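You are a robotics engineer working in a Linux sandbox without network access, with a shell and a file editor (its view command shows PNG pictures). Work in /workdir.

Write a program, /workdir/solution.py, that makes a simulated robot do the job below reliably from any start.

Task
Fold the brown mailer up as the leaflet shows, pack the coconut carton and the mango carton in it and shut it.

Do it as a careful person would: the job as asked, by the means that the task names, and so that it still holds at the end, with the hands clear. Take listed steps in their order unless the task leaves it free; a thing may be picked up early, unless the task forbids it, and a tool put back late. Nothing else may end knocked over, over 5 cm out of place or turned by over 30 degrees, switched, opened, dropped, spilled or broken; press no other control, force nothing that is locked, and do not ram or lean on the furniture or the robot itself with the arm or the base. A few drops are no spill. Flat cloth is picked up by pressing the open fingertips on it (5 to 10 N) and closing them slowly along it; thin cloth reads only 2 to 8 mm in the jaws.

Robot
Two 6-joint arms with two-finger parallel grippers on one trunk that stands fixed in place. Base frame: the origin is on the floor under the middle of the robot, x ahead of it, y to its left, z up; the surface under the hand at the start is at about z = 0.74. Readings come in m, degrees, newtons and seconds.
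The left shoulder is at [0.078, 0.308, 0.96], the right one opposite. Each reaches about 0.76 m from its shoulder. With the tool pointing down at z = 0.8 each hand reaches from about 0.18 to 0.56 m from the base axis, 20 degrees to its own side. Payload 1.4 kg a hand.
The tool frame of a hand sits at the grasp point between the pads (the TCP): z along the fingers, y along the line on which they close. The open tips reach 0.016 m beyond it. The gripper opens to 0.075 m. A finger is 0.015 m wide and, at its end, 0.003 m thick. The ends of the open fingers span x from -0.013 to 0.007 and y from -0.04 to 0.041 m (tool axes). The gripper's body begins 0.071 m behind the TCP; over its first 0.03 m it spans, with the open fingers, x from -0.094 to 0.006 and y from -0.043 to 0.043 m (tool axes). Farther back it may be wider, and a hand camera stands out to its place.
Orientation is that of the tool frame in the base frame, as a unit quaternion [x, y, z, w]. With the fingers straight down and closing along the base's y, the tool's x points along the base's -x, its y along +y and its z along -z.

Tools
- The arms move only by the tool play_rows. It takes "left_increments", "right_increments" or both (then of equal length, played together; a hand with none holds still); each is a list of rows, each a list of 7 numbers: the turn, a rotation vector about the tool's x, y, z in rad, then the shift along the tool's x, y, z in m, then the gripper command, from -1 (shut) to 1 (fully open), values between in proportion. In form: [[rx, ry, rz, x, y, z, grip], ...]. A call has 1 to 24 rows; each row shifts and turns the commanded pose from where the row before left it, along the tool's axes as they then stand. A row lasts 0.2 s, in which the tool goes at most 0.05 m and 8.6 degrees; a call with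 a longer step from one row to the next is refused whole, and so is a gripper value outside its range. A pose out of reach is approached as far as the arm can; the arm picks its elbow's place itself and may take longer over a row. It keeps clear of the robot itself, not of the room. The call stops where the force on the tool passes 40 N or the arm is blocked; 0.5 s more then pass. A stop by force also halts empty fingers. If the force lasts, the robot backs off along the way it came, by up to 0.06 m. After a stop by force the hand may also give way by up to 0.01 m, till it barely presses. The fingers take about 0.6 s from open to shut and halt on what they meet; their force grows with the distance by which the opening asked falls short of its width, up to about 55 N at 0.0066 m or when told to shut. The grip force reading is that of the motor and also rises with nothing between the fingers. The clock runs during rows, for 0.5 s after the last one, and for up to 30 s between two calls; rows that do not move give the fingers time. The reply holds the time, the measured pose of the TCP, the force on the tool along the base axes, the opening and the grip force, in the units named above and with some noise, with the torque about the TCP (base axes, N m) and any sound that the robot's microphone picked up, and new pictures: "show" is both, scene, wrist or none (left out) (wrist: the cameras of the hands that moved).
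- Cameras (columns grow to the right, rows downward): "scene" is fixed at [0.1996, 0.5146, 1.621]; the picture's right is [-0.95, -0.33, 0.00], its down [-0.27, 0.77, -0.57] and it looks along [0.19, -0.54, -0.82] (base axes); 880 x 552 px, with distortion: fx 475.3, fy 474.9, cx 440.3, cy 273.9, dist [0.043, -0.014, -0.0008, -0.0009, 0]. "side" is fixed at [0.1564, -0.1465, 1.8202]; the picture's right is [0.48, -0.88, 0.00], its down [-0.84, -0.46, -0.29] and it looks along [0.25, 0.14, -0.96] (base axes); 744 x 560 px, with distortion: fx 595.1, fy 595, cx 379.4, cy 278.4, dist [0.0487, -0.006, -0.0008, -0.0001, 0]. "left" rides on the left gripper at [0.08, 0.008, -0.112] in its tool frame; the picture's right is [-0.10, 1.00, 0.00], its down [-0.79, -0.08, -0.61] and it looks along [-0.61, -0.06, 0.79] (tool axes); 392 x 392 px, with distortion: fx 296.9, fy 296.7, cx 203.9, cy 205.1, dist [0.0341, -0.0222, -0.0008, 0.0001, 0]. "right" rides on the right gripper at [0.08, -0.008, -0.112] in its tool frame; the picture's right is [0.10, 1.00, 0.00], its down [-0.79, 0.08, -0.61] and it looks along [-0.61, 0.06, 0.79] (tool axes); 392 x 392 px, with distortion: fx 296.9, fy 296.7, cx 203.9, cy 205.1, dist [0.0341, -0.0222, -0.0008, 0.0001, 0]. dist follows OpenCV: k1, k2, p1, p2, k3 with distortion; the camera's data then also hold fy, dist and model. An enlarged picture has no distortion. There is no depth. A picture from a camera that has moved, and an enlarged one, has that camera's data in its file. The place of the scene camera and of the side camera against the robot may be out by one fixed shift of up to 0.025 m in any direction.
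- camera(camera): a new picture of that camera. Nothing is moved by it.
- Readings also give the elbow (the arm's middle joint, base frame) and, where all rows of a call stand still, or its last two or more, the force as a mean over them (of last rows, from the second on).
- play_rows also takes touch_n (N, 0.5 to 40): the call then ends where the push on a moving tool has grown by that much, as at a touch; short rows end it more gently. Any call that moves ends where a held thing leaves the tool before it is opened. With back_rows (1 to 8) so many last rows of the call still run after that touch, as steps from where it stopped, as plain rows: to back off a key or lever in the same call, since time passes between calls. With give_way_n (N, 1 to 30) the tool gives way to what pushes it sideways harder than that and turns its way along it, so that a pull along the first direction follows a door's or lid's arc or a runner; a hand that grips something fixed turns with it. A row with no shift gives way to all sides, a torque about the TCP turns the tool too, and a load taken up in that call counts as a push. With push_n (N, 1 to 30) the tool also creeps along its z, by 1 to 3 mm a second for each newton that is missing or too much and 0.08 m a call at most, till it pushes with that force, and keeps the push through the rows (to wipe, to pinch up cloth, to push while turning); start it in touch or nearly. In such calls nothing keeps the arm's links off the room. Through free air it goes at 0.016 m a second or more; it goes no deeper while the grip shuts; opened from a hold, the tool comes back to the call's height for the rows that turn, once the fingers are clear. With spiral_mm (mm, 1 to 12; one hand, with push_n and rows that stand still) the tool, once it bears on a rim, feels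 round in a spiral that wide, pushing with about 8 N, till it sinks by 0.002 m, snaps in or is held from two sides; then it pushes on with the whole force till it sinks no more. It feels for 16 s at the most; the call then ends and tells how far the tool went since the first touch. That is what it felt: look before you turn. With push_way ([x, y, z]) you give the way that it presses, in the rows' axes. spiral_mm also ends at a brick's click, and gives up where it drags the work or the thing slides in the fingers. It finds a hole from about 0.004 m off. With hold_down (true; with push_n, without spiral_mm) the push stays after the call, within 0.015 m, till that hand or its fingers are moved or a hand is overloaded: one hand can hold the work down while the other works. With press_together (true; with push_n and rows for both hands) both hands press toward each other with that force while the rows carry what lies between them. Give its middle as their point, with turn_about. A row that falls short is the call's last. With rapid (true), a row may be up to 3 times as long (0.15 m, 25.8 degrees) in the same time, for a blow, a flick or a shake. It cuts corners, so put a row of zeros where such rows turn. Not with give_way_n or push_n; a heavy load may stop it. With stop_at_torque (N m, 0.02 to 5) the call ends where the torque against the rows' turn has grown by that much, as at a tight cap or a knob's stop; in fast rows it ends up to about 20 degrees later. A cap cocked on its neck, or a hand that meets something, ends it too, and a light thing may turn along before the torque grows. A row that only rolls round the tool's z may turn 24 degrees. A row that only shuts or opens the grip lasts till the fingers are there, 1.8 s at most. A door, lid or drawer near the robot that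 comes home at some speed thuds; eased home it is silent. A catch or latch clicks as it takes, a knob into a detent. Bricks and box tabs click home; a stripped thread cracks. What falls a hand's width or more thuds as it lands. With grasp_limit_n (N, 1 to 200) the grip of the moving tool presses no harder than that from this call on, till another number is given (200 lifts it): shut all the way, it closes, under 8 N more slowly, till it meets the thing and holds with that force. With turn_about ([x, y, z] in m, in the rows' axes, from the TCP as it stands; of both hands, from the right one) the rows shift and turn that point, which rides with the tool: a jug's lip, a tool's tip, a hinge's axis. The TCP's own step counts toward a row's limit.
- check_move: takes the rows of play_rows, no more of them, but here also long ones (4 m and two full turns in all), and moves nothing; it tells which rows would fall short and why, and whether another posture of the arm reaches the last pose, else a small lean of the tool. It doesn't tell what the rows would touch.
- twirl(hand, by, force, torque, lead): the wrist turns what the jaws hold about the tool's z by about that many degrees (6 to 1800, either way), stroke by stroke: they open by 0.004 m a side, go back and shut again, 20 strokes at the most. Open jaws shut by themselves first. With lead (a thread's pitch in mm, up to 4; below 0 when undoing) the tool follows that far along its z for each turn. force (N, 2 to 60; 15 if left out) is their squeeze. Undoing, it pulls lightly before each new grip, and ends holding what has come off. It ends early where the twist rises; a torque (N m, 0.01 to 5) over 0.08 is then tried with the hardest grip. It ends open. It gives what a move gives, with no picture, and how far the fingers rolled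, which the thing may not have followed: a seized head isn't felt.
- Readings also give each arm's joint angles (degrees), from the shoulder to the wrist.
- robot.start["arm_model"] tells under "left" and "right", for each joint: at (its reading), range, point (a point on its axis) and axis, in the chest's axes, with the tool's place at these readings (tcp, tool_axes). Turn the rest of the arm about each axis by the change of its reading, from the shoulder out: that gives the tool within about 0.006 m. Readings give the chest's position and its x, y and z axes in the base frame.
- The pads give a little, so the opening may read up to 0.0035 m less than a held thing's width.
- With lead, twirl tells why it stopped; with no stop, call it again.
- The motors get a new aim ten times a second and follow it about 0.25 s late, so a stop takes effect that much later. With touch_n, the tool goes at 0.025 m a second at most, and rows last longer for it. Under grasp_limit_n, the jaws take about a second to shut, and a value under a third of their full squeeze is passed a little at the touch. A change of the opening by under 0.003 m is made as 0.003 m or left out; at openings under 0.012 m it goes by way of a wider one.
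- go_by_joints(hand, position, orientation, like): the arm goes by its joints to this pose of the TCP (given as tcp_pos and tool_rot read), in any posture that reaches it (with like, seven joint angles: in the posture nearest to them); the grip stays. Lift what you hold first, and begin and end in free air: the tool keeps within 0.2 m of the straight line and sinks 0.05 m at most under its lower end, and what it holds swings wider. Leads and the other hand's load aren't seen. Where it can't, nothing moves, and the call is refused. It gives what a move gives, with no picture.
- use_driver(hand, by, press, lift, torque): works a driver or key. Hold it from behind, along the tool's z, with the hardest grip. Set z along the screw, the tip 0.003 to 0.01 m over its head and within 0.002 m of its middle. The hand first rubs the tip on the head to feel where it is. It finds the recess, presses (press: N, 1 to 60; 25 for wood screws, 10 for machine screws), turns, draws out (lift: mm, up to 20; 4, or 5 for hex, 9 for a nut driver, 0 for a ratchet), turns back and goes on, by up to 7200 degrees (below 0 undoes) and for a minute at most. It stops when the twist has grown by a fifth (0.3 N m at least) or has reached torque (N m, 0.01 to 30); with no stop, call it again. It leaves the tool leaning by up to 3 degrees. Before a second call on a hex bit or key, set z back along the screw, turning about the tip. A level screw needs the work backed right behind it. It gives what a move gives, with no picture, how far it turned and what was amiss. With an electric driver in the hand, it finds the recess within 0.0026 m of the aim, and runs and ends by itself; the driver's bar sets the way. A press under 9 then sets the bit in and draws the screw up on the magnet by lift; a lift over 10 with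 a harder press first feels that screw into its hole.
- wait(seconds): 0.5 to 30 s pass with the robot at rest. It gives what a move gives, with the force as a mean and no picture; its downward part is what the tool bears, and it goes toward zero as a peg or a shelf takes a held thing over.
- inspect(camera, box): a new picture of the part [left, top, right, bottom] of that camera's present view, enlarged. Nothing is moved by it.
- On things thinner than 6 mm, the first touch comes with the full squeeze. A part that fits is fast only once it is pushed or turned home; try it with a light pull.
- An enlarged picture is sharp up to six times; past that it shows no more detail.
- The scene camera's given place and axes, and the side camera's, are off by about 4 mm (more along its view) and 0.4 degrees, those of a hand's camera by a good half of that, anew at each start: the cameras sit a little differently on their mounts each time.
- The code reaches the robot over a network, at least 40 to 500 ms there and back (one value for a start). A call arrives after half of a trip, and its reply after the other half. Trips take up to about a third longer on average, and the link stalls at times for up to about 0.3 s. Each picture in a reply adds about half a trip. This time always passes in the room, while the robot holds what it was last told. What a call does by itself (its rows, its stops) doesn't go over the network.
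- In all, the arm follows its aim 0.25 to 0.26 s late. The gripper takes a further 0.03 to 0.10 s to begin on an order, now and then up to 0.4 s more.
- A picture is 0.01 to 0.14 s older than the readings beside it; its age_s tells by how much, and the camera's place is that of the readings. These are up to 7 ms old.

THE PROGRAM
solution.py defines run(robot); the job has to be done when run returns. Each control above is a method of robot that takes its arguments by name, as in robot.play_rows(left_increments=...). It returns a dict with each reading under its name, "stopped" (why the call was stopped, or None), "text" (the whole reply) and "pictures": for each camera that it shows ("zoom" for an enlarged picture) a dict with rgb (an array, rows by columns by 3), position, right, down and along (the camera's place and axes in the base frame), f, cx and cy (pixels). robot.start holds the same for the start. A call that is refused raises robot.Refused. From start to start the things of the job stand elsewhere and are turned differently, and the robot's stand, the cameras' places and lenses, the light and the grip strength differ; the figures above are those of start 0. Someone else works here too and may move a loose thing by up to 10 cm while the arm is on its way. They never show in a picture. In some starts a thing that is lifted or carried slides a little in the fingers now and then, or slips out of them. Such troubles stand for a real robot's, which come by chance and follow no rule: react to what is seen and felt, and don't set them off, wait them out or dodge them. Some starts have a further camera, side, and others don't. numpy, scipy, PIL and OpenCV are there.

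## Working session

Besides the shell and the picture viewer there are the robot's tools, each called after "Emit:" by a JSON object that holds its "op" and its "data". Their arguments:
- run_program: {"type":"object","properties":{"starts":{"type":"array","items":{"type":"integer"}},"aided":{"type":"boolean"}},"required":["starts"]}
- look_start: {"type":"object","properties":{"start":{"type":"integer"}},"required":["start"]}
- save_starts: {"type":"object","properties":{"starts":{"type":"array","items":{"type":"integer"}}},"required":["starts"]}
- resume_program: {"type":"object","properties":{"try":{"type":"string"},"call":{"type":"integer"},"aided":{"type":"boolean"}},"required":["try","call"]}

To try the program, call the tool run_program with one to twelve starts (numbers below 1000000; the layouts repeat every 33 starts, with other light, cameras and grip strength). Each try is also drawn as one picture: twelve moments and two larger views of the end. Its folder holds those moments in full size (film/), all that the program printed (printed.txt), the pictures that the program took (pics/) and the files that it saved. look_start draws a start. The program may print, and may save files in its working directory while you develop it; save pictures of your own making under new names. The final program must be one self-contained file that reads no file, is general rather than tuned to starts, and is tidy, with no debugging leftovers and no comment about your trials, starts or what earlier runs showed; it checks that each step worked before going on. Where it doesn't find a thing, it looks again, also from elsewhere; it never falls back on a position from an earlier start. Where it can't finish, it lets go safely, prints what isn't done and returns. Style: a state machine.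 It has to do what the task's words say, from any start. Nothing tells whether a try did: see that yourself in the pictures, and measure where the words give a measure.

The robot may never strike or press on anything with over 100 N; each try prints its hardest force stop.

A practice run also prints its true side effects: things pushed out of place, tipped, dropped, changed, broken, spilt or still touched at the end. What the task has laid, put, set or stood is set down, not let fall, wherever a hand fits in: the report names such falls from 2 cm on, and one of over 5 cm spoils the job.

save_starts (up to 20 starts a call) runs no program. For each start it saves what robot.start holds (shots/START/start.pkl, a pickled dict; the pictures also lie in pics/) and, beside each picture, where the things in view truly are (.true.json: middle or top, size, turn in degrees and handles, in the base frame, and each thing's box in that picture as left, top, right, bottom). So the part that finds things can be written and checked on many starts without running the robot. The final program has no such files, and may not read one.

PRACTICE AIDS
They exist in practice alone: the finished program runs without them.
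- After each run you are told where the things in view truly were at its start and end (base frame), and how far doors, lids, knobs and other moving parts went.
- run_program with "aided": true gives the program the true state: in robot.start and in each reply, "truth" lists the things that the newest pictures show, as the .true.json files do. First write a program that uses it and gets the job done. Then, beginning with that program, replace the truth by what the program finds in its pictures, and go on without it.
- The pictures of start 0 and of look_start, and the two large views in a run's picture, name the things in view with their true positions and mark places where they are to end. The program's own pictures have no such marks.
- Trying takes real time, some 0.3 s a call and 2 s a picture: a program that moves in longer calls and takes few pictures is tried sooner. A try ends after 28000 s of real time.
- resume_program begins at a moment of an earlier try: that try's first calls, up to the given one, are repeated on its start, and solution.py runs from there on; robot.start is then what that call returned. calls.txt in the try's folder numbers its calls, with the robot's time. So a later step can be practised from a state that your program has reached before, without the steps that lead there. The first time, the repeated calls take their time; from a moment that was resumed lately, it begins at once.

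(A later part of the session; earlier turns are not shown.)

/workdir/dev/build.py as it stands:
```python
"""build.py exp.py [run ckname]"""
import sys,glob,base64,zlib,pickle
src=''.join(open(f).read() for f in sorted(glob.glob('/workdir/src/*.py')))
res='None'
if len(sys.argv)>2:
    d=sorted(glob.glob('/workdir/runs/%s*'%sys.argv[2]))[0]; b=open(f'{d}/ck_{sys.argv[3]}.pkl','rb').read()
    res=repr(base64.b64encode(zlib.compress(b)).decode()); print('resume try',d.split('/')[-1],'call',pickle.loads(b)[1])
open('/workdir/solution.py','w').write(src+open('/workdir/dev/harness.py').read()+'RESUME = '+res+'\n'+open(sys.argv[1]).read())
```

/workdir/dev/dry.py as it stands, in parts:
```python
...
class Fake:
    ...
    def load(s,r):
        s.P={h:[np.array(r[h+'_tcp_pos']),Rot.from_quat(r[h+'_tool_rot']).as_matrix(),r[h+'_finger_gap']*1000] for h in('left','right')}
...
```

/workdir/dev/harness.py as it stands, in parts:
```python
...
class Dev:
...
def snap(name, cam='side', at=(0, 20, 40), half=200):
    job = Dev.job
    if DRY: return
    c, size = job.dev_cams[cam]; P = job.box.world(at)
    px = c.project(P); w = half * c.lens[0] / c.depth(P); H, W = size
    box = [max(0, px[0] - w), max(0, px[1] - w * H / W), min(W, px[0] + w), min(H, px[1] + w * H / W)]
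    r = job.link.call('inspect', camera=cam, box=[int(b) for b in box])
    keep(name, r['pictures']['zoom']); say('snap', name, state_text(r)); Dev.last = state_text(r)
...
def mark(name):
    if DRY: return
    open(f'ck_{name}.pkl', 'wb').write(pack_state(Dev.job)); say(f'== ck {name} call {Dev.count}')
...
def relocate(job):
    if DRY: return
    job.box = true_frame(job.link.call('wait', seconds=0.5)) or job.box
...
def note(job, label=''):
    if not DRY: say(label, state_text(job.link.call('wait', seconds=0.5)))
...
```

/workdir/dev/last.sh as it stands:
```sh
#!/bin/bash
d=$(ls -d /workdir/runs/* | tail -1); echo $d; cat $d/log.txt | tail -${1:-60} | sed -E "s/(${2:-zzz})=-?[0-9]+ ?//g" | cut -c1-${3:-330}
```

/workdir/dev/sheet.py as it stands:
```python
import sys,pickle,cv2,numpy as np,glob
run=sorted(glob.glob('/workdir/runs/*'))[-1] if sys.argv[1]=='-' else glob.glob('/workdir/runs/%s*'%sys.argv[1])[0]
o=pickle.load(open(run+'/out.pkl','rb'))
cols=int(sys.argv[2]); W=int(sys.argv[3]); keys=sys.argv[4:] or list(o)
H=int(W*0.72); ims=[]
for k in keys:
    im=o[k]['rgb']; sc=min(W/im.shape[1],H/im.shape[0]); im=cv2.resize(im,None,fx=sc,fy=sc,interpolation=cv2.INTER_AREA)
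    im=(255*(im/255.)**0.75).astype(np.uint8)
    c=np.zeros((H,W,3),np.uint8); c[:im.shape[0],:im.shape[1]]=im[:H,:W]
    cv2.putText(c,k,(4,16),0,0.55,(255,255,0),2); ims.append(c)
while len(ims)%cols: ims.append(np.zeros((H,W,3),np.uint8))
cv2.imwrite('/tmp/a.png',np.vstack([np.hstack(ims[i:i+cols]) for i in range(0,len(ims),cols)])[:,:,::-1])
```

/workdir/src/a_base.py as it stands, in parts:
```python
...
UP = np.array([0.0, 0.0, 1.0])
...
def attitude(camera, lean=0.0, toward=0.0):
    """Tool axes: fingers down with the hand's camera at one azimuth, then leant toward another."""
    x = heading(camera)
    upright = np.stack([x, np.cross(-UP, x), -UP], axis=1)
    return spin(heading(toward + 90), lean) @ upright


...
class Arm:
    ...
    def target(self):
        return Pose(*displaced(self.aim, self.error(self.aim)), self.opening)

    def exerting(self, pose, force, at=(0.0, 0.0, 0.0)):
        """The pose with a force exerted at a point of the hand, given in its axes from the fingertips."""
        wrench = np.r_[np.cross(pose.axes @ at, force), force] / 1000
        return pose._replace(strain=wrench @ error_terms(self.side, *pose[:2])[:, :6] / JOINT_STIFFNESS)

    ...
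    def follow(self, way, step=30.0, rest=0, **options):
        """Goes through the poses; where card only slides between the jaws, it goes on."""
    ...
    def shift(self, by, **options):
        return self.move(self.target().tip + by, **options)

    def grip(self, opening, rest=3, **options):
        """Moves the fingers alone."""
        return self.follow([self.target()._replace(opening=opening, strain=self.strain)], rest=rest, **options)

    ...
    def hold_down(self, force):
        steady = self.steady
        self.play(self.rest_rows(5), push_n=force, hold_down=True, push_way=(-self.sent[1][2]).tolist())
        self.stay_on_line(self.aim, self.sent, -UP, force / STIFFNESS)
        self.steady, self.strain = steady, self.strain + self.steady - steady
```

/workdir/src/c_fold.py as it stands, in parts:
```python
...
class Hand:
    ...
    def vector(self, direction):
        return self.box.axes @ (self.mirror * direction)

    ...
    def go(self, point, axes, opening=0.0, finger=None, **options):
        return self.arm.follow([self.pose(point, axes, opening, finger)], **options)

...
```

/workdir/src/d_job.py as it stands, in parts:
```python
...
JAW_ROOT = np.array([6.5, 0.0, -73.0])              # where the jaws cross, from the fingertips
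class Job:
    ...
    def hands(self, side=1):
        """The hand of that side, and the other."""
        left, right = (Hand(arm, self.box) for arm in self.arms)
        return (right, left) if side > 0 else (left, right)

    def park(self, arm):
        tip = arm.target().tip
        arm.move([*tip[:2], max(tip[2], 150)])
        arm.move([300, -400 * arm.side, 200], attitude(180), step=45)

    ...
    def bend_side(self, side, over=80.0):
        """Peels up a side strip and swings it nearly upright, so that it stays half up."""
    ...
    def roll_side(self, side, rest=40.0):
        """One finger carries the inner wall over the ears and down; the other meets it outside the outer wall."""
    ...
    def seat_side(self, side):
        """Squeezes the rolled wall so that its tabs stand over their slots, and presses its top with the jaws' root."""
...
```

View /workdir/start0/pics/000_side.png

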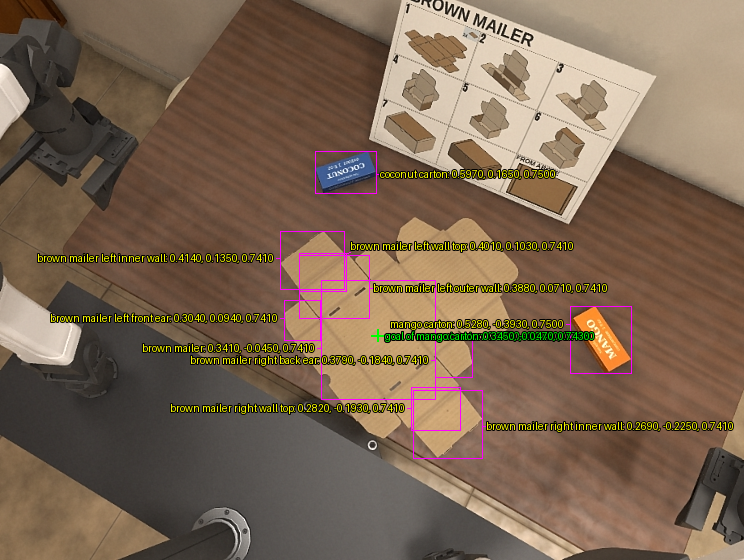

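```bash
cd /workdir && sed -n '/^def experiment/,$p' runs/054*/solution.py; cat runs/054*/log.txt | cut -c1-200 | tail -50; cat runs/054*/printed.txt | tail -5
```

```text
def experiment(job):
    Dev.quiet = False; Dev.all = True
    job.seat_side(1); say(job.link.readings['text'][:900])
    hand, holder = job.hands(-1)
    holder.arm.shift(5 * UP, rest=2)
    holder.arm.move(opening=0, rest=3, grasp_limit_n=30)
    holder.arm.hold_down(20)
    Dev.all = False
    hand.arm.move(opening=46, rest=2); hand.arm.shift(hand.vector([5, -30, 80])); relocate(job); mark('right')
    hand, holder = job.hands(-1)
    hand.go([170, -30, 150], attitude(270, 25, 290), 32)
    job.bend_side(-1); relocate(job); mark('stripL')
    job.raise_side(-1, angle(job, 'outL', 42)); mark('raisedL')
    job.roll_side(-1); mark('rolledL')
    Dev.all = True
    job.seat_side(-1)
    hand, holder = job.hands(-1)
    for h in (hand, holder):
        h.arm.shift(10 * UP, rest=1); h.arm.move(opening=24, rest=3); h.arm.shift(h.vector([0, -50, 100]))
    note(job, 'sides'); mark('sides')
#371 745s l tip -226 1 31 |e -0 6 5 |F -1 -1 5 |g 31 |O 2 -1 9  
#373 748s l tip -223 -4 29 |e 3 1 3 |F -1 -1 7 |g 31 |O 1 -0 8  [403 7 3 -87/1] back=83 beR=90 feR=90 front=91 inL=10 inR=109 outR=90 topL=5 topR=71
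#376 752s l tip -222 -4 27 |e 4 1 17 |F -6 -1 27 |g 30 |O 1 -0 7  [403 7 3 -88/1] back=83 beR=90 feR=90 front=91 inL=10 inR=109 outR=90 topL=5 topR=71
#377 756s l tip -204 -4 20 |e -10 1 -11 |F -0 0 -1 |g 32 |O 2 -2 7  
#378 759s l tip -180 -4 66 |e -12 5 -11 |F -1 2 -1 |g 32 |O 1 -0 8  [403 7 3 -87/1] back=83 beL=76 beR=90 feL=85 feR=90 inL=20 inR=109 outL=13 outR=90 topL=13 topR=71
#379 761s l tip -146 -7 94 |e -13 9 -9 |F -0 2 -1 |g 32 |O 2 -1 8  [403 7 3 -88/1] back=83 beL=76 beR=90 feL=86 feR=90 inL=23 inR=109 outL=34 outR=90 topL=16 topR=71
#380 764s l tip -102 -5 110 |e -14 11 -4 |F -3 -1 1 |g 32 |O 1 -0 9  [404 7 3 -88/1] back=83 beR=90 feL=87 feR=90 inL=22 inR=109 outL=58 outR=90 topL=15 topR=71
#381 766s l tip -69 -4 106 |e -14 12 -7 |F -2 -2 1 |g 32 |O 1 -1 8  [404 7 3 -88/1] back=83 beR=90 feL=89 feR=90 inL=18 inR=110 outL=80 outR=90 topL=13 topR=71
#383 776s l tip -183 1 73 |e -12 16 -10 |F 1 -2 1 |g 32 |O 1 -1 7  [404 7 3 -88/1] back=82 beR=90 feL=85 feR=90 front=90 inL=9 inR=110 outL=35 outR=90 topL=5 topR=71
#384 778s l tip -180 -3 145 |e -9 11 -6 |F 0 0 -2 |g 32 |O 1 -0 7  [404 8 3 -88/1] back=82 beR=90 feR=90 front=90 inL=9 inR=110 outR=90 topL=5 topR=71
== ck stripL call 385
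#386 781s l tip -251 24 138 |e -13 -2 2 |F -0 -1 2 |g 75 |O 2 -1 8  
#387 783s l tip -246 30 74 |e -8 4 -3 |F -0 0 2 |g 75 |O 0 -0 8  [404 8 3 -88/1] back=82 beR=90 feR=90 front=90 inL=9 inR=110 outL=35 outR=90 topL=5 topR=71
#391 790s l tip -147 33 109 |e 3 7 -3 |F -2 -1 2 |g 75 |O 1 1 8  [406 7 3 -89/1] back=82 beL=88 beR=90 feR=90 inL=17 inR=110 outL=74 outR=90 topL=11 topR=70
#392 792s l tip -107 33 101 |e -3 8 -8 |F -3 -3 2 |g 75 |O 1 0 8  [406 7 3 -89/1] beL=90 beR=90 feL=90 feR=90 inL=25 inR=110 outL=90 outR=90 topL=20 topR=70
#393 794s l tip -87 39 81 |e -1 15 -5 |F -1 -1 2 |g 75 |O 1 -1 8  [406 7 3 -89/1] beL=90 beR=90 feL=90 feR=90 inL=26 inR=110 outL=90 outR=90 topL=58 topR=70
== ck raisedL call 393
#394 796s l tip -84 38 70 |e 1 16 -5 |F -1 -2 3 |g 75 |O 1 -0 9  [406 7 3 -89/1] beL=90 beR=90 feL=90 feR=90 inL=25 inR=110 outL=90 outR=90 topL=73 topR=70
#395 798s l tip -80 39 56 |e 4 17 -4 |F -1 -0 3 |g 72 |O 2 0 8  [406 7 3 -89/1] beL=90 beR=90 feL=90 feR=90 inL=36 inR=110 outL=90 outR=90 topL=79 topR=70
#396 799s l tip -74 40 40 |e 3 16 -8 |F 0 -1 3 |g 57 |O 1 0 8  [406 7 3 -89/1] back=83 beL=90 beR=90 feL=90 feR=90 inL=46 inR=110 outL=90 outR=90 topL=85 topR=70
#397 801s l tip -73 42 26 |e 0 16 -10 |F -0 -1 3 |g 45 |O 1 0 6  [406 7 3 -89/1] back=84 beL=90 beR=90 feL=90 feR=90 inL=56 inR=110 outL=90 outR=90 topL=88 topR=70
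#398 802s l tip -78 43 19 |e -0 17 -8 |F 0 -3 9 |g 36 |O -0 1 7  [406 7 3 -89/1] back=84 beL=90 beR=90 feL=90 feR=90 inL=66 inR=110 outL=90 outR=90 topL=89 topR=70
#399 805s l tip -81 45 20 |e 3 19 -1 |F -4 -5 12 |g 24 STOP stopped in row 2 (left hand): the held thing left the tool; the comman  [407 6 2 -90/1] back=84 beL=90 beR=90 feL=90 feR=90 inL=76 inR=109 o
== ck rolledL call 399
#400 808s l tip -91 32 25 |e -1 6 3 |F 0 6 0 |g 18 |O 1 -6 7  [401 13 4 -86/2] back=83 beL=89 beR=90 feL=90 feR=90 inL=93 inR=109 outL=89 outR=90 topL=77 topR=71
#401 810s l tip -94 32 25 |e -4 6 3 |F -2 6 4 |g 9 |O -0 -5 6  [401 12 4 -86/2] back=82 beL=90 beR=90 feL=90 feR=90 inL=110 inR=109 outL=90 outR=90 topL=70 topR=71
#402 811s l tip -94 32 25 |e -4 6 3 |F -3 4 0 |g 9 |O 1 -4 7  [401 12 4 -86/2] back=83 beL=90 beR=90 feL=90 feR=90 inL=109 inR=109 outL=90 outR=90 topL=71 topR=71
#403 812s l tip -94 32 25 |e -4 6 3 |F -4 4 0 |g 9 |O 1 -6 6  
#404 814s l tip -94 32 23 |e -4 6 4 |F -3 -1 12 |g 9  [401 12 3 -86/2] back=83 beL=90 beR=90 feL=90 feR=90 inL=104 inR=110 outL=90 outR=90 topL=76 topR=70
#405 815s l tip -93 33 22 |e -3 7 6 |F -5 -2 18 |g 10 heard: click, click [400 11 2 -87/1] back=83 beL=90 beR=90 feL=90 feR=90 inL=100 inR=111 outL=90 outR=90 topL=80 topR=69
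#406 817s l tip -92 34 21 |e -3 8 8 |F -6 -7 22 |g 10  [400 11 2 -87/1] back=84 beL=90 beR=90 feL=90 feR=90 inL=94 inR=111 outL=90 outR=90 topL=86 topR=69
#407 818s l tip -92 35 21 |e -3 9 9 |F -5 -8 25 |g 10  [401 11 2 -87/1] back=84 beL=90 beR=90 feL=90 feR=90 inL=91 inR=111 outL=90 outR=90 topL=89 topR=69
#408 820s l tip -92 35 21 |e -2 10 10 |F -6 -5 23 |g 10  [401 10 2 -87/1] back=84 beL=90 beR=90 feL=90 feR=90 inL=90 inR=111 outL=90 outR=90 topL=90 topR=69
#409 821s l tip -93 37 21 |e -3 11 11 |F -6 -10 31 |g 10 |O -0 1 7  
#410 823s l tip -90 38 22 |e -1 13 13 |F -4 -8 23 |g 15 |O -1 0 8  [401 10 2 -87/0] back=86 beL=90 beR=90 feL=90 feR=90 inL=88 inR=111 outL=90 outR=90 topL=91 topR=69
#411 824s l tip -90 39 22 |e -1 14 15 |F -6 -11 28 |g 15 |O -1 1 7  
#412 826s l tip -90 40 22 |e -1 14 17 |F -7 -14 30 |g 15 |O -3 2 8  [402 9 2 -88/0] back=86 beL=91 beR=90 feL=90 feR=90 inL=88 inR=111 outL=90 outR=90 topL=91 topR=69
#413 827s l tip -90 40 22 |e -0 15 18 |F -6 -11 30 |g 15 |O -2 2 7  
#414 829s l tip -90 41 21 |e -1 15 18 |F -5 -12 30 |g 15 |O -2 2 9  
#415 830s l tip -90 41 19 |e -1 15 18 |F -7 -14 32 |g 15 |O -3 2 8  [403 8 2 -88/0] back=86 beL=91 beR=90 feL=90 feR=90 inL=88 inR=111 outL=90 outR=90 topL=91 topR=69
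#416 832s l tip -90 42 19 |e -0 16 18 |F -7 -14 31 |g 15 |O -1 2 8  
#417 833s l tip -89 43 19 |e 0 17 19 |F -7 -15 33 |g 15 |O -2 2 9  [403 7 2 -89/0] back=86 beL=91 beR=90 feL=90 feR=90 inL=88 inR=111 outL=90 outR=90 topL=91 topR=69
#418 834s l tip -86 42 25 |e 4 16 15 |F 0 3 7 |g 14 |O 1 -3 8  [403 7 2 -89/0] back=86 beL=90 beR=90 feL=90 feR=90 inL=88 inR=111 outL=90 outR=90 topL=91 topR=69
#419 836s l tip -83 42 24 |e 6 16 15 |F 1 -0 9 |g 24  [403 8 2 -88/0] back=86 beL=90 beR=90 feL=90 feR=90 inL=88 inR=111 outL=90 outR=90 topL=91 topR=69
#420 838s l tip -89 -25 109 |e 0 -1 -0 |F 1 2 -2 |g 24  [403 8 2 -88/0] back=86 beR=90 feL=90 feR=90 inL=88 inR=111 outL=90 outR=90 topL=91 topR=69
#421 839s r tip 93 39 55 |e 4 3 11 |F -1 1 -3 |g 9  [405 8 20 -90/1] back=86 beL=90 beR=90 feL=90 feR=90 inL=88 inR=111 outL=90 outR=90 topL=91 topR=69
#422 841s r tip 93 38 54 |e 4 2 11 |F -1 1 -1 |g 24  [407 0 9 -91/5] back=86 beR=89 feL=90 feR=89 inL=88 inR=96 outL=90 outR=88 topL=91 topR=60
#423 843s r tip 83 -10 159 |e -6 4 15 |F 0 -1 -1 |g 24  [353 -19 80 -88/30] beL=90 beR=89 feL=90 feR=89 inL=88 inR=94 outL=90 outR=88 topL=91 topR=56
sides [349 -24 76 -88/31] beL=90 beR=89 feL=90 feR=89 inL=88 inR=94 outL=90 outR=88 topL=91 topR=56
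== ck sides call 424
```

```bash
cd /workdir && python - <<'E'
import json,glob
t=json.load(open(glob.glob('shots/32/pics/*side*.true.json')[0])) if glob.glob('shots/32/pics/*side*.true.json') else json.load(open(glob.glob('shots/32/pics/*scene*.true.json')[0]))
for x in (t if isinstance(t,list) else t['things']):
    print({k:v for k,v in x.items() if k not in('box',)})
E
ls shots/32 shots/32/pics
```

```text
{'name': 'brown mailer', 'centre': [0.347, -0.007, 0.741], 'size': [0.186, 0.113, 0.003], 'yaw': -97.0, 'tilt': 0, 'foot_top_z': [0.74, 0.743]}
{'name': 'coconut carton', 'centre': [0.411, 0.362, 0.75], 'size': [0.108, 0.046, 0.021], 'yaw': -127.0, 'tilt': 0, 'foot_top_z': [0.74, 0.761]}
{'name': 'brown mailer inside', 'top': [0.351, -0.007, 0.743], 'size': [0.142, 0.086], 'yaw': -97.0}
{'name': 'mango carton', 'centre': [0.432, -0.413, 0.75], 'size': [0.108, 0.046, 0.021], 'yaw': 156.0, 'tilt': 0, 'foot_top_z': [0.74, 0.761]}
{'name': 'brown mailer left inner wall', 'centre': [0.369, 0.186, 0.741], 'handles': [[0.372, 0.209, 0.741]], 'moves': 'turns', 'axis': [0.99, -0.11, 0.0], 'pivot': [0.366, 0.155, 0.741], 'now': 0.0, 'shut_open': [90.0, 0.0]}
{'name': 'brown mailer left wall top', 'centre': [0.365, 0.152, 0.741], 'moves': 'turns', 'axis': [0.99, -0.11, 0.0], 'pivot': [0.365, 0.148, 0.741], 'now': 0.0, 'shut_open': [90.0, 0.0]}
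{'name': 'brown mailer right inner wall', 'centre': [0.325, -0.2, 0.741], 'handles': [[0.322, -0.223, 0.741]], 'moves': 'turns', 'axis': [-0.99, 0.11, 0.0], 'pivot': [0.329, -0.169, 0.741], 'now': 0.0, 'shut_open': [90.0, 0.0]}
{'name': 'brown mailer right wall top', 'centre': [0.329, -0.166, 0.741], 'moves': 'turns', 'axis': [-0.99, 0.11, 0.0], 'pivot': [0.329, -0.162, 0.741], 'now': 0.0, 'shut_open': [90.0, 0.0]}
{'name': 'brown mailer left outer wall', 'centre': [0.361, 0.117, 0.741], 'moves': 'turns', 'axis': [0.99, -0.11, 0.0], 'pivot': [0.358, 0.086, 0.741], 'now': -0.0, 'shut_open': [90.0, 0.0]}
{'name': 'brown mailer right outer wall', 'centre': [0.333, -0.131, 0.741], 'moves': 'turns', 'axis': [-0.99, 0.11, 0.0], 'pivot': [0.336, -0.1, 0.741], 'now': -0.0, 'shut_open': [90.0, 0.0]}
{'name': 'brown mailer right back ear', 'centre': [0.42, -0.131, 0.741], 'handles': [[0.414, -0.15, 0.741]], 'moves': 'turns', 'axis': [-0.99, 0.11, 0.0], 'pivot': [0.425, -0.106, 0.741], 'now': 0.0, 'shut_open': [90.0, 0.0]}
{'name': 'brown mailer left front ear', 'centre': [0.274, 0.117, 0.741], 'handles': [[0.28, 0.136, 0.741]], 'moves': 'turns', 'axis': [0.99, -0.11, 0.0], 'pivot': [0.269, 0.093, 0.741], 'now': -0.0, 'shut_open': [90.0, 0.0]}
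{'name': 'brown mailer left back ear', 'centre': [0.446, 0.097, 0.741], 'handles': [[0.445, 0.117, 0.741]], 'moves': 'turns', 'axis': [0.99, -0.11, 0.0], 'pivot': [0.445, 0.072, 0.741], 'now': 0.0, 'shut_open': [90.0, 0.0]}
{'name': 'brown mailer right front ear', 'centre': [0.248, -0.111, 0.741], 'handles': [[0.25, -0.131, 0.741]], 'moves': 'turns', 'axis': [-0.99, 0.11, 0.0], 'pivot': [0.249, -0.086, 0.741], 'now': -0.0, 'shut_open': [90.0, 0.0]}
{'name': 'brown mailer right lid wing', 'centre': [0.509, -0.131, 0.741], 'handles': [[0.517, -0.155, 0.741]], 'moves': 'turns', 'axis': [-0.99, 0.11, 0.0], 'pivot': [0.509, -0.108, 0.741], 'now': 0.0, 'shut_open': [90.0, 0.0]}
{'name': 'brown mailer back wall', 'centre': [0.435, -0.017, 0.741], 'moves': 'turns', 'axis': [-0.11, -0.99, 0.0], 'pivot': [0.403, -0.013, 0.741], 'now': -0.0, 'shut_open': [90.0, 0.0]}
shots/32:
pics
start.pkl

shots/32/pics:
000_left.json
000_left.png
000_left.true.json
000_right.json
000_right.png
000_right.true.json
000_scene.json
000_scene.png
000_scene.true.json
000_side.json
000_side.png
000_side.true.json
```

```bash
cd /workdir && cat > /tmp/e4.py <<'E'
def experiment(job):
    Dev.quiet = False; Dev.all = True
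    hand, holder = job.hands(-1)
    holder.arm.follow([holder.arm.exerting(holder.arm.target(), -20 * UP, JAW_ROOT)], step=6, rest=1)
    holder.arm.grip(0, 4, grasp_limit_n=30)
    holder.arm.hold_down(18)
    hand.arm.grip(46); hand.arm.shift(hand.vector([5, -30, 80])); relocate(job); mark('right')
    Dev.all = False
    hand, holder = job.hands(-1)
    hand.go([170, -30, 150], attitude(270, 25, 290), 32)
    job.bend_side(-1); relocate(job); mark('stripL')
    job.roll_side(-1, 35); mark('rolledL')
    Dev.all = True
    job.seat_side(-1); mark('seatedL')
    hand, holder = job.hands(-1)
    for h in (hand, holder):
        h.arm.grip(26); h.arm.follow([h.arm.target()], step=6); h.arm.shift(h.vector([0, -40, 90]))
    note(job, 'sides'); relocate(job)
    for a in job.arms: job.park(a)
    mark('sides'); snap('a', 'side'); snap('b', 'scene')
E
python dev/build.py /tmp/e4.py 055 seated
```

```text
resume try 055_start32 call 335
```

Emit:
{"op": "resume_program", "data": {"try": "055_start32", "call": 335, "aided": true}}

```text
start 32: the program ran to its end; ended at 810 s after 68 calls; force stops 1, the hardest at 42 N; side effects: none; picture: runs/056_start32/film.png
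truly, at the start (base frame, m): brown mailer middle [0.347, -0.007, 0.741], turned -97.0 degrees; coconut carton middle [0.411, 0.362, 0.75], turned -127.0 degrees; brown mailer inside top [0.351, -0.007, 0.743], turned -97.0 degrees; mango carton middle [0.432, -0.413, 0.75], turned 156.0 degrees; brown mailer left inner wall middle [0.369, 0.186, 0.741], turned to 0.0 degrees (shut 90.0, open 0.0); brown mailer left wall top middle [0.365, 0.152, 0.741], turned to 0.0 degrees (shut 90.0, open 0.0); brown mailer right inner wall middle [0.325, -0.2, 0.741], turned to 0.0 degrees (shut 90.0, open 0.0); brown mailer right wall top middle [0.329, -0.166, 0.741], turned to 0.0 degrees (shut 90.0, open 0.0); brown mailer left outer wall middle [0.361, 0.117, 0.741], turned to -0.0 degrees (shut 90.0, open 0.0); brown mailer right outer wall middle [0.333, -0.131, 0.741], turned to -0.0 degrees (shut 90.0, open 0.0); brown mailer right back ear middle [0.42, -0.131, 0.741], turned to 0.0 degrees (shut 90.0, open 0.0); brown mailer left front ear middle [0.274, 0.117, 0.741], turned to -0.0 degrees (shut 90.0, open 0.0); brown mailer left back ear middle [0.446, 0.097, 0.741], turned to 0.0 degrees (shut 90.0, open 0.0); brown mailer right front ear middle [0.248, -0.111, 0.741], turned to -0.0 degrees (shut 90.0, open 0.0); brown mailer right lid wing middle [0.509, -0.131, 0.741], turned to 0.0 degrees (shut 90.0, open 0.0); brown mailer back wall middle [0.435, -0.017, 0.741], turned to -0.0 degrees (shut 90.0, open 0.0)
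truly, at the end (base frame, m): brown mailer middle [0.376, -0.006, 0.741], turned -92.0 degrees; coconut carton middle [0.41, 0.363, 0.75], turned -131.0 degrees; brown mailer inside top [0.38, -0.006, 0.743], turned -92.0 degrees; mango carton middle [0.432, -0.413, 0.75], turned 156.0 degrees; brown mailer left wall top middle [0.381, 0.126, 0.794], turned to 53.4 degrees (shut 90.0, open 0.0); brown mailer right lid wing middle [0.437, -0.113, 0.86], turned to 0.0 degrees (shut 90.0, open 0.0); brown mailer left inner wall middle [0.38, 0.096, 0.809], turned to 53.8 degrees (shut 90.0, open 0.0); brown mailer right wall top middle [0.373, -0.096, 0.805], turned to 89.2 degrees (shut 90.0, open 0.0); brown mailer left lid wing middle [0.444, 0.097, 0.86], turned to 0.5 degrees (shut 90.0, open 0.0); brown mailer left outer wall middle [0.38, 0.107, 0.766], turned to 51.2 degrees (shut 90.0, open 0.0); brown mailer right outer wall middle [0.373, -0.099, 0.773], turned to 89.6 degrees (shut 90.0, open 0.0); brown mailer left front ear middle [0.348, 0.086, 0.771], turned to 87.3 degrees (shut 90.0, open 0.0); brown mailer right inner wall middle [0.373, -0.092, 0.774], turned to 90.1 degrees (shut 90.0, open 0.0); brown mailer right back ear middle [0.407, -0.097, 0.773], turned to 89.5 degrees (shut 90.0, open 0.0); brown mailer left back ear middle [0.413, 0.083, 0.773], turned to 89.2 degrees (shut 90.0, open 0.0); brown mailer tuck flap middle [0.446, -0.008, 0.942], turned to -0.0 degrees (shut 90.0, open 0.0)
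truly, parts that move: brown mailer left inner wall turns from 90 (shut) to 0 (open) degrees: 0 at the start, 0 to 92.8 on the way, 53.8 at the end; brown mailer left wall top turns from 90 (shut) to 0 (open) degrees: 0 at the start, -0.1 to 98.8 on the way, 53.4 at the end; brown mailer right inner wall turns from 90 (shut) to 0 (open) degrees: 0 at the start, 0 to 110.4 on the way, 90.1 at the end; brown mailer right wall top turns from 90 (shut) to 0 (open) degrees: 0 at the start, 0 to 98.7 on the way, 89.2 at the end; brown mailer left outer wall turns from 90 (shut) to 0 (open) degrees: -0 at the start, -0 to 90.4 on the way, 51.2 at the end; brown mailer right outer wall turns from 90 (shut) to 0 (open) degrees: -0 at the start, -0 to 90.4 on the way, 89.6 at the end; brown mailer right back ear turns from 90 (shut) to 0 (open) degrees: 0 at the start, 0 to 90.1 on the way, 89.5 at the end; brown mailer left front ear turns from 90 (shut) to 0 (open) degrees: -0 at the start, -0 to 90 on the way, 87.3 at the end
```

```bash
cd /workdir && dev/last.sh 70 'be.|fe.' 200; python dev/sheet.py - 2 700
```

```text
/workdir/runs/056_start32
#336 685s r tip 97 7 11 |e 7 -16 -6 |F -2 3 1 |g 14  [373 -4 1 -92/0] back=86 inR=90 outR=90 topR=91
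#337 687s r tip 97 7 11 |e 7 -16 -6 |F -1 1 -0 |g 9  [373 -6 2 -92/0] back=86 inR=90 outR=90 topR=90
#338 689s r tip 97 8 10 |e 7 -15 -7 |F 4 -4 13 |g 9 STOP stopped in row 4 (right hand): the force on the tool passed its limit at 42 N (the readings are from after the stop); the commanded pose is now
#339 690s l tip -95 29 38 |e 4 4 9 |F -0 -1 1 |g 46 |O 4 -3 14  [373 -5 2 -92/0] back=86 inR=90 outR=90 topR=90
#340 692s l tip -94 -2 123 |e 10 4 14 |F -0 1 -1 |g 46 |O 6 -4 15  [373 -5 2 -92/0] back=86 front=91 inR=90 outR=90 topR=90
== ck right call 341
#342 695s l tip -163 -21 159 |e 7 9 9 |F 0 -1 -3 |g 32 |O 3 -5 12  
#343 697s l tip -209 5 108 |e 4 10 7 |F -0 -2 1 |g 32 |O 3 -4 13  [373 -5 1 -92/0] back=86 front=91 inR=90 outR=90 topR=90
#344 698s l tip -214 1 52 |e 2 6 9 |F 1 -0 2 |g 32 |O 3 -4 13  [373 -5 2 -92/0] back=86 front=91 inR=90 outR=90 topR=90
#345 700s l tip -212 -2 16 |e 4 3 1 |F -0 -0 0 |g 32 |O 3 -3 12  [373 -5 1 -92/0] back=86 front=91 inR=90 outR=90 topR=90
#346 701s l tip -215 -3 15 |e 1 2 0 |F 0 0 1 |g 32 |O 3 -3 13  [374 -5 2 -92/0] back=86 front=91 inR=90 outR=90 topR=90
#347 702s l tip -216 -7 15 |e -0 -2 -0 |F -0 1 -0 |g 32 |O 3 -3 13  [374 -5 2 -91/0] back=86 front=91 inR=90 outR=90 topR=90
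#348 704s l tip -215 -3 16 |e 0 2 1 |F 1 -2 1 |g 32 |O 3 -3 12  [374 -5 2 -91/0] back=86 front=91 inR=90 outR=90 topR=90
#349 706s l tip -216 -4 5 |e -0 1 6 |F -2 -1 16 |g 32 |O 1 -3 11  
#350 711s l tip -193 -3 44 |e -28 2 -8 |F -8 1 2 |g 32 |O 4 -4 13  [374 -5 2 -91/0] back=86 front=91 inL=22 inR=90 outR=90 topL=15 topR=90
#351 714s l tip -186 -4 51 |e -22 1 -1 |F -7 1 3 |g 32 |O 3 -2 13  [374 -5 2 -91/0] back=86 front=91 inL=32 inR=90 outR=90 topL=14 topR=90
#352 716s l tip -225 -3 25 |e -1 2 1 |F 0 0 1 |g 32 |O 3 -3 12  [374 -5 2 -91/0] back=86 front=91 inL=12 inR=90 outR=90 topR=90
#353 719s l tip -226 -2 28 |e -0 3 1 |F 1 1 2 |g 32 |O 2 -3 13  [374 -5 2 -91/0] back=86 front=91 inL=12 inR=90 outR=90 topR=90
#354 720s l tip -224 -3 27 |e 2 2 2 |F 2 -2 4 |g 32 |O 2 -3 12  [374 -5 2 -91/0] back=86 front=91 inL=12 inR=90 outR=90 topR=90
#356 722s l tip -226 -5 27 |e 0 -0 1 |F -1 1 -0 |g 32 |O 3 -2 11  [374 -4 2 -91/0] back=86 front=91 inL=12 inR=90 outR=90 topR=90
#357 724s l tip -221 -5 26 |e 5 -0 15 |F 1 -0 15 |g 30 |O 3 -2 11  [374 -4 2 -91/0] back=86 front=91 inL=12 inR=90 outR=90 topR=90
#358 728s l tip -199 -4 28 |e -5 1 -4 |F -1 2 -1 |g 32 |O 2 -1 12  [374 -4 2 -91/0] back=86 front=91 inL=15 inR=90 outL=4 outR=90 topL=2 topR=90
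#359 730s l tip -183 -6 63 |e -5 1 -2 |F -1 2 -1 |g 32 |O 2 -2 10  [374 -4 2 -91/0] back=86 front=91 inL=24 inR=90 outL=14 outR=90 topL=8 topR=90
#360 732s l tip -156 -13 89 |e -1 -0 -1 |F -1 2 -2 |g 32 |O 3 -2 11  [374 -4 2 -91/0] back=86 front=91 inL=26 inR=90 outL=32 outR=90 topL=10 topR=90
#361 734s l tip -125 -14 105 |e 0 2 -1 |F -2 -1 -1 |g 32 |O 1 -2 10  [374 -4 2 -91/0] back=86 inL=22 inR=90 outL=53 outR=90 topL=8 topR=90
#362 736s l tip -94 -13 113 |e -2 2 -0 |F -3 -1 0 |g 32 |O 2 -2 10  [374 -4 2 -91/0] back=86 inL=22 inR=90 outL=70 outR=90 topL=7 topR=90
#363 738s l tip -71 -14 115 |e -1 2 0 |F -2 -1 -0 |g 32 |O 1 -3 11  [374 -4 2 -91/0] back=86 front=91 inL=21 inR=90 outL=83 outR=90 topL=7 topR=90
#365 748s l tip -179 -6 80 |e -9 8 -3 |F 1 -1 0 |g 32 |O 1 -2 10  [374 -4 2 -91/0] back=86 front=91 inL=13 inR=90 outL=43 outR=90 topR=90
#366 749s l tip -178 -9 142 |e -7 5 -1 |F 0 0 -1 |g 32 |O 2 -1 10  [374 -4 2 -91/0] back=86 front=91 inL=13 inR=90 outL=43 outR=90 topR=90
== ck stripL call 367
#368 753s l tip -256 19 123 |e -7 -4 0 |F 0 0 1 |g 75 |O 1 -2 10  [374 -3 2 -91/0] back=86 front=91 inL=13 inR=90 outR=90 topR=90
#369 754s l tip -252 26 61 |e -3 3 -2 |F -1 -1 2 |g 75 |O 1 -0 10  [374 -3 2 -91/0] back=86 front=91 inL=13 inR=90 outL=43 outR=90 topR=90
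#371 759s l tip -178 29 104 |e 4 6 3 |F -2 -0 0 |g 75 |O 1 -2 9  [374 -3 2 -91/0] back=86 front=91 inL=17 inR=90 outL=65 outR=90 topL=4 topR=90
#372 762s l tip -136 22 112 |e 0 -1 0 |F -3 -1 -0 |g 75 |O 1 -1 9  [374 -3 2 -91/0] back=86 front=91 inL=18 inR=90 outL=82 outR=90 topL=4 topR=90
#373 764s l tip -105 23 103 |e -7 0 -1 |F -2 -2 1 |g 75 |O 2 -0 10  [375 -3 2 -91/0] back=86 inL=31 inR=90 outL=90 outR=90 topL=16 topR=90
#374 766s l tip -85 26 90 |e 1 3 2 |F -2 -2 2 |g 75 |O 1 -1 9  [375 -3 2 -91/0] inL=33 inR=90 outL=90 outR=90 topL=40 topR=90
#375 767s l tip -81 24 69 |e 0 1 -1 |F -1 1 3 |g 75 |O 2 -1 11  [375 -3 2 -91/0] back=86 inL=33 inR=90 outL=90 outR=90 topL=64 topR=90
#376 769s l tip -73 23 51 |e 2 0 1 |F -1 -1 3 |g 58 |O 1 -1 9  [375 -3 2 -91/0] back=86 inL=38 inR=90 outL=84 outR=90 topL=81 topR=90
#377 770s l tip -74 21 36 |e -0 -2 -3 |F 1 -0 3 |g 46 |O 1 -1 8  [375 -3 2 -91/0] back=86 inL=37 inR=90 outL=88 outR=90 topL=98 topR=90
#378 771s l tip -80 23 29 |e -1 -0 0 |F -0 -1 4 |g 34 |O 1 -1 10  [375 -3 2 -91/0] back=86 inL=50 inR=90 outL=90 outR=90 topL=99 topR=90
#379 773s l tip -84 24 24 |e -0 1 2 |F -0 -0 1 |g 24 STOP stopped in row 2 (left hand): the held thing left the tool; the comman  [375 -4 2 -91/0] back=86 inL=77 inR=90 outL=89 outR=90 topL=86 topR=90
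#380 775s l tip -84 21 20 |e 0 -2 -3 |F 0 -1 1 |g 24 STOP stopped in row 1 (left hand): the held thing left the tool; the comman  [375 -4 2 -91/0] back=86 front=91 inL=76 inR=90 outL=89 outR=90 topL=8
#381 776s l tip -84 20 17 |e -0 -3 -5 |F -0 -0 2 |g 24  [375 -4 2 -91/0] back=86 front=91 inL=76 inR=90 outL=89 outR=90 topL=89 topR=90
== ck rolledL call 381
#382 778s l tip -87 24 11 |e 3 1 -6 |F -1 -12 30 |g 19  [377 -6 1 -93/0] back=86 front=91 inL=92 inR=90 outL=90 outR=90 topL=77 topR=90
#383 780s l tip -87 24 11 |e 3 1 -6 |F -3 -13 31 |g 19  [377 -6 1 -93/0] back=86 front=91 inL=93 inR=90 outL=90 outR=90 topL=77 topR=90
#384 781s l tip -87 24 11 |e 3 1 -6 |F -4 -13 28 |g 19  [377 -6 1 -93/0] back=86 front=91 inL=92 inR=90 outL=90 outR=90 topL=77 topR=90
#385 782s l tip -86 25 13 |e 4 2 -4 |F -3 -13 27 |g 19  [377 -6 1 -93/0] back=86 front=91 inL=92 inR=90 outL=89 outR=90 topL=78 topR=90
#386 784s l tip -86 25 13 |e 4 2 -4 |F -3 -12 27 |g 19  
#387 785s l tip -86 25 13 |e 4 2 -4 |F -4 -14 27 |g 19  
#388 787s l tip -87 24 11 |e 3 1 -6 |F -3 -9 30 |g 19  [377 -6 2 -93/0] back=86 front=91 inL=92 inR=90 outL=89 outR=90 topL=78 topR=90
#389 788s l tip -87 24 11 |e 3 1 -6 |F -2 -11 29 |g 19  [377 -6 1 -93/0] back=86 front=91 inL=92 inR=90 outL=89 outR=90 topL=78 topR=90
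== ck seatedL call 389
#390 790s l tip -84 24 11 |e 6 1 -6 |F -1 -10 29 |g 26  [377 -6 1 -93/0] back=86 front=91 inL=90 inR=90 outL=89 outR=90 topL=79 topR=90
#391 791s l tip -83 26 13 |e 7 3 -3 |F -1 -9 24 |g 26  [377 -6 1 -93/0] back=86 front=91 inL=90 inR=90 outL=89 outR=90 topL=80 topR=90
#392 793s l tip -86 -12 103 |e 3 5 -4 |F -1 -0 -1 |g 26  [377 -5 2 -92/0] back=86 inL=54 inR=90 outL=51 outR=90 topL=54 topR=90
#393 795s r tip 92 15 12 |e -1 4 2 |F 1 -0 -0 |g 26  [376 -6 1 -92/0] back=86 inL=54 inR=90 outL=51 outR=90 topL=53 topR=89
#394 797s r tip 96 12 28 |e 3 1 18 |F -1 1 -2 |g 26  [376 -6 1 -92/0] inL=54 inR=90 outL=51 outR=90 topL=53 topR=89
#395 799s r tip 94 -28 116 |e 2 2 16 |F 0 0 -1 |g 26  
sides [376 -6 1 -92/0] inL=54 inR=90 outL=51 outR=90 topL=53 topR=89
#398 803s l tip -89 -17 145 |e 2 4 -5 |F -0 -0 -2 |g 26  [376 -6 1 -92/0] inL=54 inR=90 outL=51 outR=90 topL=53 topR=89
#399 805s l tip -409 -85 198 |e -6 4 -2 |F -0 -1 -1 |g 26  [376 -6 1 -92/0] back=86 front=91 inL=54 inR=90 outR=90 topR=89
#400 806s r tip 96 -28 167 |e 5 2 17 |F -1 0 -0 |g 26  [376 -6 1 -92/0] back=86 front=91 inL=54 inR=90 outR=90 topR=89
#401 809s r tip 393 -72 212 |e -3 -8 12 |F -1 -1 -1 |g 26  [376 -6 1 -92/0] inL=54 inR=90 outL=51 outR=90 topL=53 topR=89
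== ck sides call 401
snap a [376 -6 1 -92/0] inL=54 inR=90 outL=51 outR=90 topL=53 topR=89
snap b [376 -6 1 -92/0] inL=54 inR=90 outL=51 outR=90 topL=53 topR=89
```

```bash
cd /workdir && python - <<'E'
import pickle,numpy as np
np.set_printoptions(precision=1,suppress=True,linewidth=170)
from scipy.spatial.transform import Rotation as R
for run in ('055','056'):
  import glob
  D=pickle.load(open(glob.glob('runs/%s*/data.pkl'%run)[0],'rb'))
  for side,sent,read,F,T,stop,n in D:
    if 374<=n<=393 or 320<=n<=340:
        print(n,side,'sent',sent[0],'read',read[0],'lead',sent[0]-read[0],'rot',np.degrees(R.from_matrix(sent[1]@read[1].T).as_rotvec()),'F',F,stop)
E
grep -n "" runs/056*/calls.txt | sed -n '378,383p' | cut -c1-400
```

```text
320 1 sent [384.  -72.4  97.4] read [394.4 -69.1 103.1] lead [-10.3  -3.3  -5.7] rot [-1.2  0.8  0.7] F [ 0.6 -0.5  2.7] False
321 1 sent [380.3 -73.5  72.2] read [391.2 -65.6  76.9] lead [-11.   -7.9  -4.8] rot [-1.8  0.6  0.8] F [-0.9 -1.4  2.8] False
322 1 sent [382.6 -68.3  56.4] read [393.4 -58.   62.2] lead [-10.7 -10.2  -5.8] rot [-2.4  0.6  0.3] F [ 0.  -0.1  2.8] False
323 1 sent [379.7 -67.3  41.2] read [391.7 -60.4  47.6] lead [-12.   -6.8  -6.4] rot [-1.5  1.1  1.5] F [-0.6 -0.7  3.5] False
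324 1 sent [380.  -69.9  32.4] read [391.9 -64.9  38.7] lead [-11.8  -5.   -6.2] rot [-1.   1.3  1.8] F [-1.1 -1.5  5.3] False
325 1 sent [380.3 -73.7  26. ] read [393.9 -68.8  34.1] lead [-13.6  -4.9  -8.1] rot [-1.5  1.5  2.2] F [-0.2 -0.7  0.1] True
326 1 sent [379.8 -72.3  26.3] read [385.6 -70.1  30. ] lead [-5.8 -2.2 -3.8] rot [-1.5  0.9  1.2] F [ 1.9  4.  -0.4] True
327 1 sent [380.4 -75.8  25.8] read [383.2 -71.2  28.1] lead [-2.9 -4.6 -2.3] rot [-1.3  0.8 -0.2] F [-0.2  0.7  1.4] False
328 1 sent [379.9 -85.4  24. ] read [386.  -75.8  28.1] lead [-6.1 -9.6 -4.1] rot [-3.   1.6  1.4] F [-1.1  2.5  2.7] False
329 1 sent [380.  -85.5  24. ] read [386.  -78.8  28.2] lead [-6.  -6.7 -4.1] rot [-2.2  1.8  1.4] F [1.1 2.  0.2] False
330 1 sent [380.  -85.6  24. ] read [386.  -78.9  28.2] lead [-5.9 -6.7 -4.1] rot [-2.3  1.8  1.2] F [2.4 2.4 0.8] False
331 1 sent [373.7 -89.4  18. ] read [385.5 -78.8  27.5] lead [-11.7 -10.5  -9.5] rot [-3.4  3.5  1.4] F [1.9 2.8 2.5] False
332 1 sent [367.5 -93.4  11.6] read [384.9 -79.5  25.6] lead [-17.4 -13.9 -13.9] rot [-4.2  4.7  1.6] F [-1.3  2.1  8.7] False
333 1 sent [361.3 -97.4   5.2] read [383.7 -79.8  22.7] lead [-22.5 -17.6 -17.5] rot [-4.9  5.8  1.7] F [-0.6  1.5 11.3] False
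334 1 sent [ 355.1 -101.4   -1.2] read [379.4 -82.   17.5] lead [-24.3 -19.4 -18.7] rot [-5.2  5.8  1.5] F [ 0.5  0.7 14. ] False
335 1 sent [ 348.9 -105.4   -7.5] read [377.9 -82.9  14.8] lead [-29.  -22.6 -22.3] rot [-5.9  6.9  1.7] F [-1.8  0.8 23.7] False
336 1 sent [367.8 -90.2  13.4] read [376.4 -81.4  19.3] lead [-8.6 -8.8 -5.9] rot [-2.5  2.2  0.8] F [3.3 1.6 1.3] False
337 1 sent [367.8 -90.3  13.2] read [376.9 -80.9  19.6] lead [-9.1 -9.5 -6.4] rot [-3.1  2.1  1.4] F [ 1.2  0.9 -0.3] False
338 1 sent [367.8 -90.3  13.2] read [377.4 -80.7  18.4] lead [-9.6 -9.7 -5.2] rot [-3.1  2.2  1.4] F [-4.5 -3.8 13.1] True
339 -1 sent [400.5  85.8  38.2] read [405.1  85.1  47. ] lead [-4.7  0.7 -8.8] rot [ 0.2  1.7 -0.9] F [-1.   0.5  0.7] False
340 -1 sent [372.3  92.1 121.5] read [373.8  86.3 132.4] lead [ -1.5   5.8 -10.9] rot [ 0.8  2.7 -0.2] F [ 1.1  0.2 -1.2] False
374 -1 sent [392.8  67.8  84.9] read [399.   70.6  96.9] lead [ -6.2  -2.8 -12.1] rot [-0.2  2.8 -1.4] F [-2.1  2.2  1.8] False
375 -1 sent [387.4  68.4  61.5] read [396.8  66.   75.6] lead [ -9.4   2.4 -14.1] rot [ 1.   2.8 -1.3] F [1.1 0.6 2.8] False
376 -1 sent [387.5  63.4  43.8] read [395.8  57.4  57.7] lead [ -8.3   5.9 -13.8] rot [ 1.7  2.5 -0.6] F [-0.9  0.6  2.8] False
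377 -1 sent [385.   63.1  30. ] read [393.5  58.8  42.8] lead [ -8.5   4.3 -12.8] rot [ 1.3  2.9 -1.5] F [-0.2 -0.6  2.9] False
378 -1 sent [386.7  67.   23. ] read [395.4  64.1  36.1] lead [ -8.7   3.  -13.1] rot [ 0.6  2.6 -1.6] F [-1.   0.4  3.6] False
379 -1 sent [387.   71.3  16.7] read [396.8  68.5  31.4] lead [ -9.8   2.8 -14.7] rot [ 1.2  2.9 -1.7] F [-0.3  0.4  1.3] True
380 -1 sent [386.2  72.6  16.4] read [393.7  67.9  26.5] lead [ -7.5   4.7 -10.1] rot [ 1.7  2.2 -0.6] F [-0.7 -0.4  0.8] True
381 -1 sent [387.1  71.7  19.1] read [393.   68.2  24.2] lead [-5.8  3.5 -5.1] rot [ 1.3  1.7 -0.5] F [0.  0.4 2.3] False
382 -1 sent [386.9  81.9   4. ] read [396.9  70.9  17.8] lead [-10.   11.  -13.8] rot [ 2.5  2.9 -0.4] F [-11.6   1.6  30.5] False
383 -1 sent [386.8  81.7   4. ] read [396.9  70.8  17.9] lead [-10.1  10.9 -13.9] rot [ 2.4  2.9 -0.3] F [-12.7   3.2  31.4] False
384 -1 sent [386.7  81.5   3.9] read [397.2  70.8  18.1] lead [-10.5  10.8 -14.1] rot [ 2.3  2.9 -0.2] F [-13.1   3.8  28.4] False
385 -1 sent [393.3  77.9  10.6] read [398.3  70.2  20.2] lead [-5.1  7.6 -9.7] rot [1.5 1.5 0.2] F [-13.2   3.5  27.3] False
386 -1 sent [393.5  77.7  10.8] read [398.4  70.1  20.3] lead [-4.9  7.6 -9.5] rot [1.6 1.4 0.3] F [-11.9   2.7  27. ] False
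387 -1 sent [388.7  80.8   6. ] read [398.   70.   19.9] lead [ -9.3  10.8 -13.9] rot [2.2 2.7 0.1] F [-13.7   4.   26.8] False
388 -1 sent [386.2  82.4   3.4] read [396.9  70.7  17.8] lead [-10.8  11.7 -14.4] rot [2.5 3.1 0. ] F [-9.2  2.9 30.4] False
389 -1 sent [383.3  84.3   0.5] read [396.9  70.8  17.5] lead [-13.6  13.5 -17.1] rot [ 3.   3.8 -0.1] F [-10.5   2.6  28.9] False
390 -1 sent [383.2  84.1   0.4] read [397.3  67.9  17.7] lead [-14.1  16.2 -17.3] rot [ 3.5  3.6 -0. ] F [-10.4   0.8  28.9] False
391 -1 sent [396.2  75.4  13.6] read [399.1  67.1  20.6] lead [-2.9  8.3 -6.9] rot [1.5 0.7 0.6] F [-9.   1.  23.6] False
392 -1 sent [356.3  76.3 107.7] read [360.3  72.2 109.2] lead [-4.   4.1 -1.5] rot [0.8 0.7 0.9] F [-0.1  0.6 -0.9] False
393 1 sent [377.5 -80.8   8.4] read [381.3 -80.   20.2] lead [ -3.8  -0.8 -11.8] rot [-0.8  0.4  1.3] F [-0.3 -0.8 -0.3] False
378:378 771.3 s play_rows
379:379 773.4 s play_rows
380:380 775.0 s play_rows
381:381 776.0 s play_rows
382:382 777.9 s play_rows
383:383 779.8 s play_rows
```

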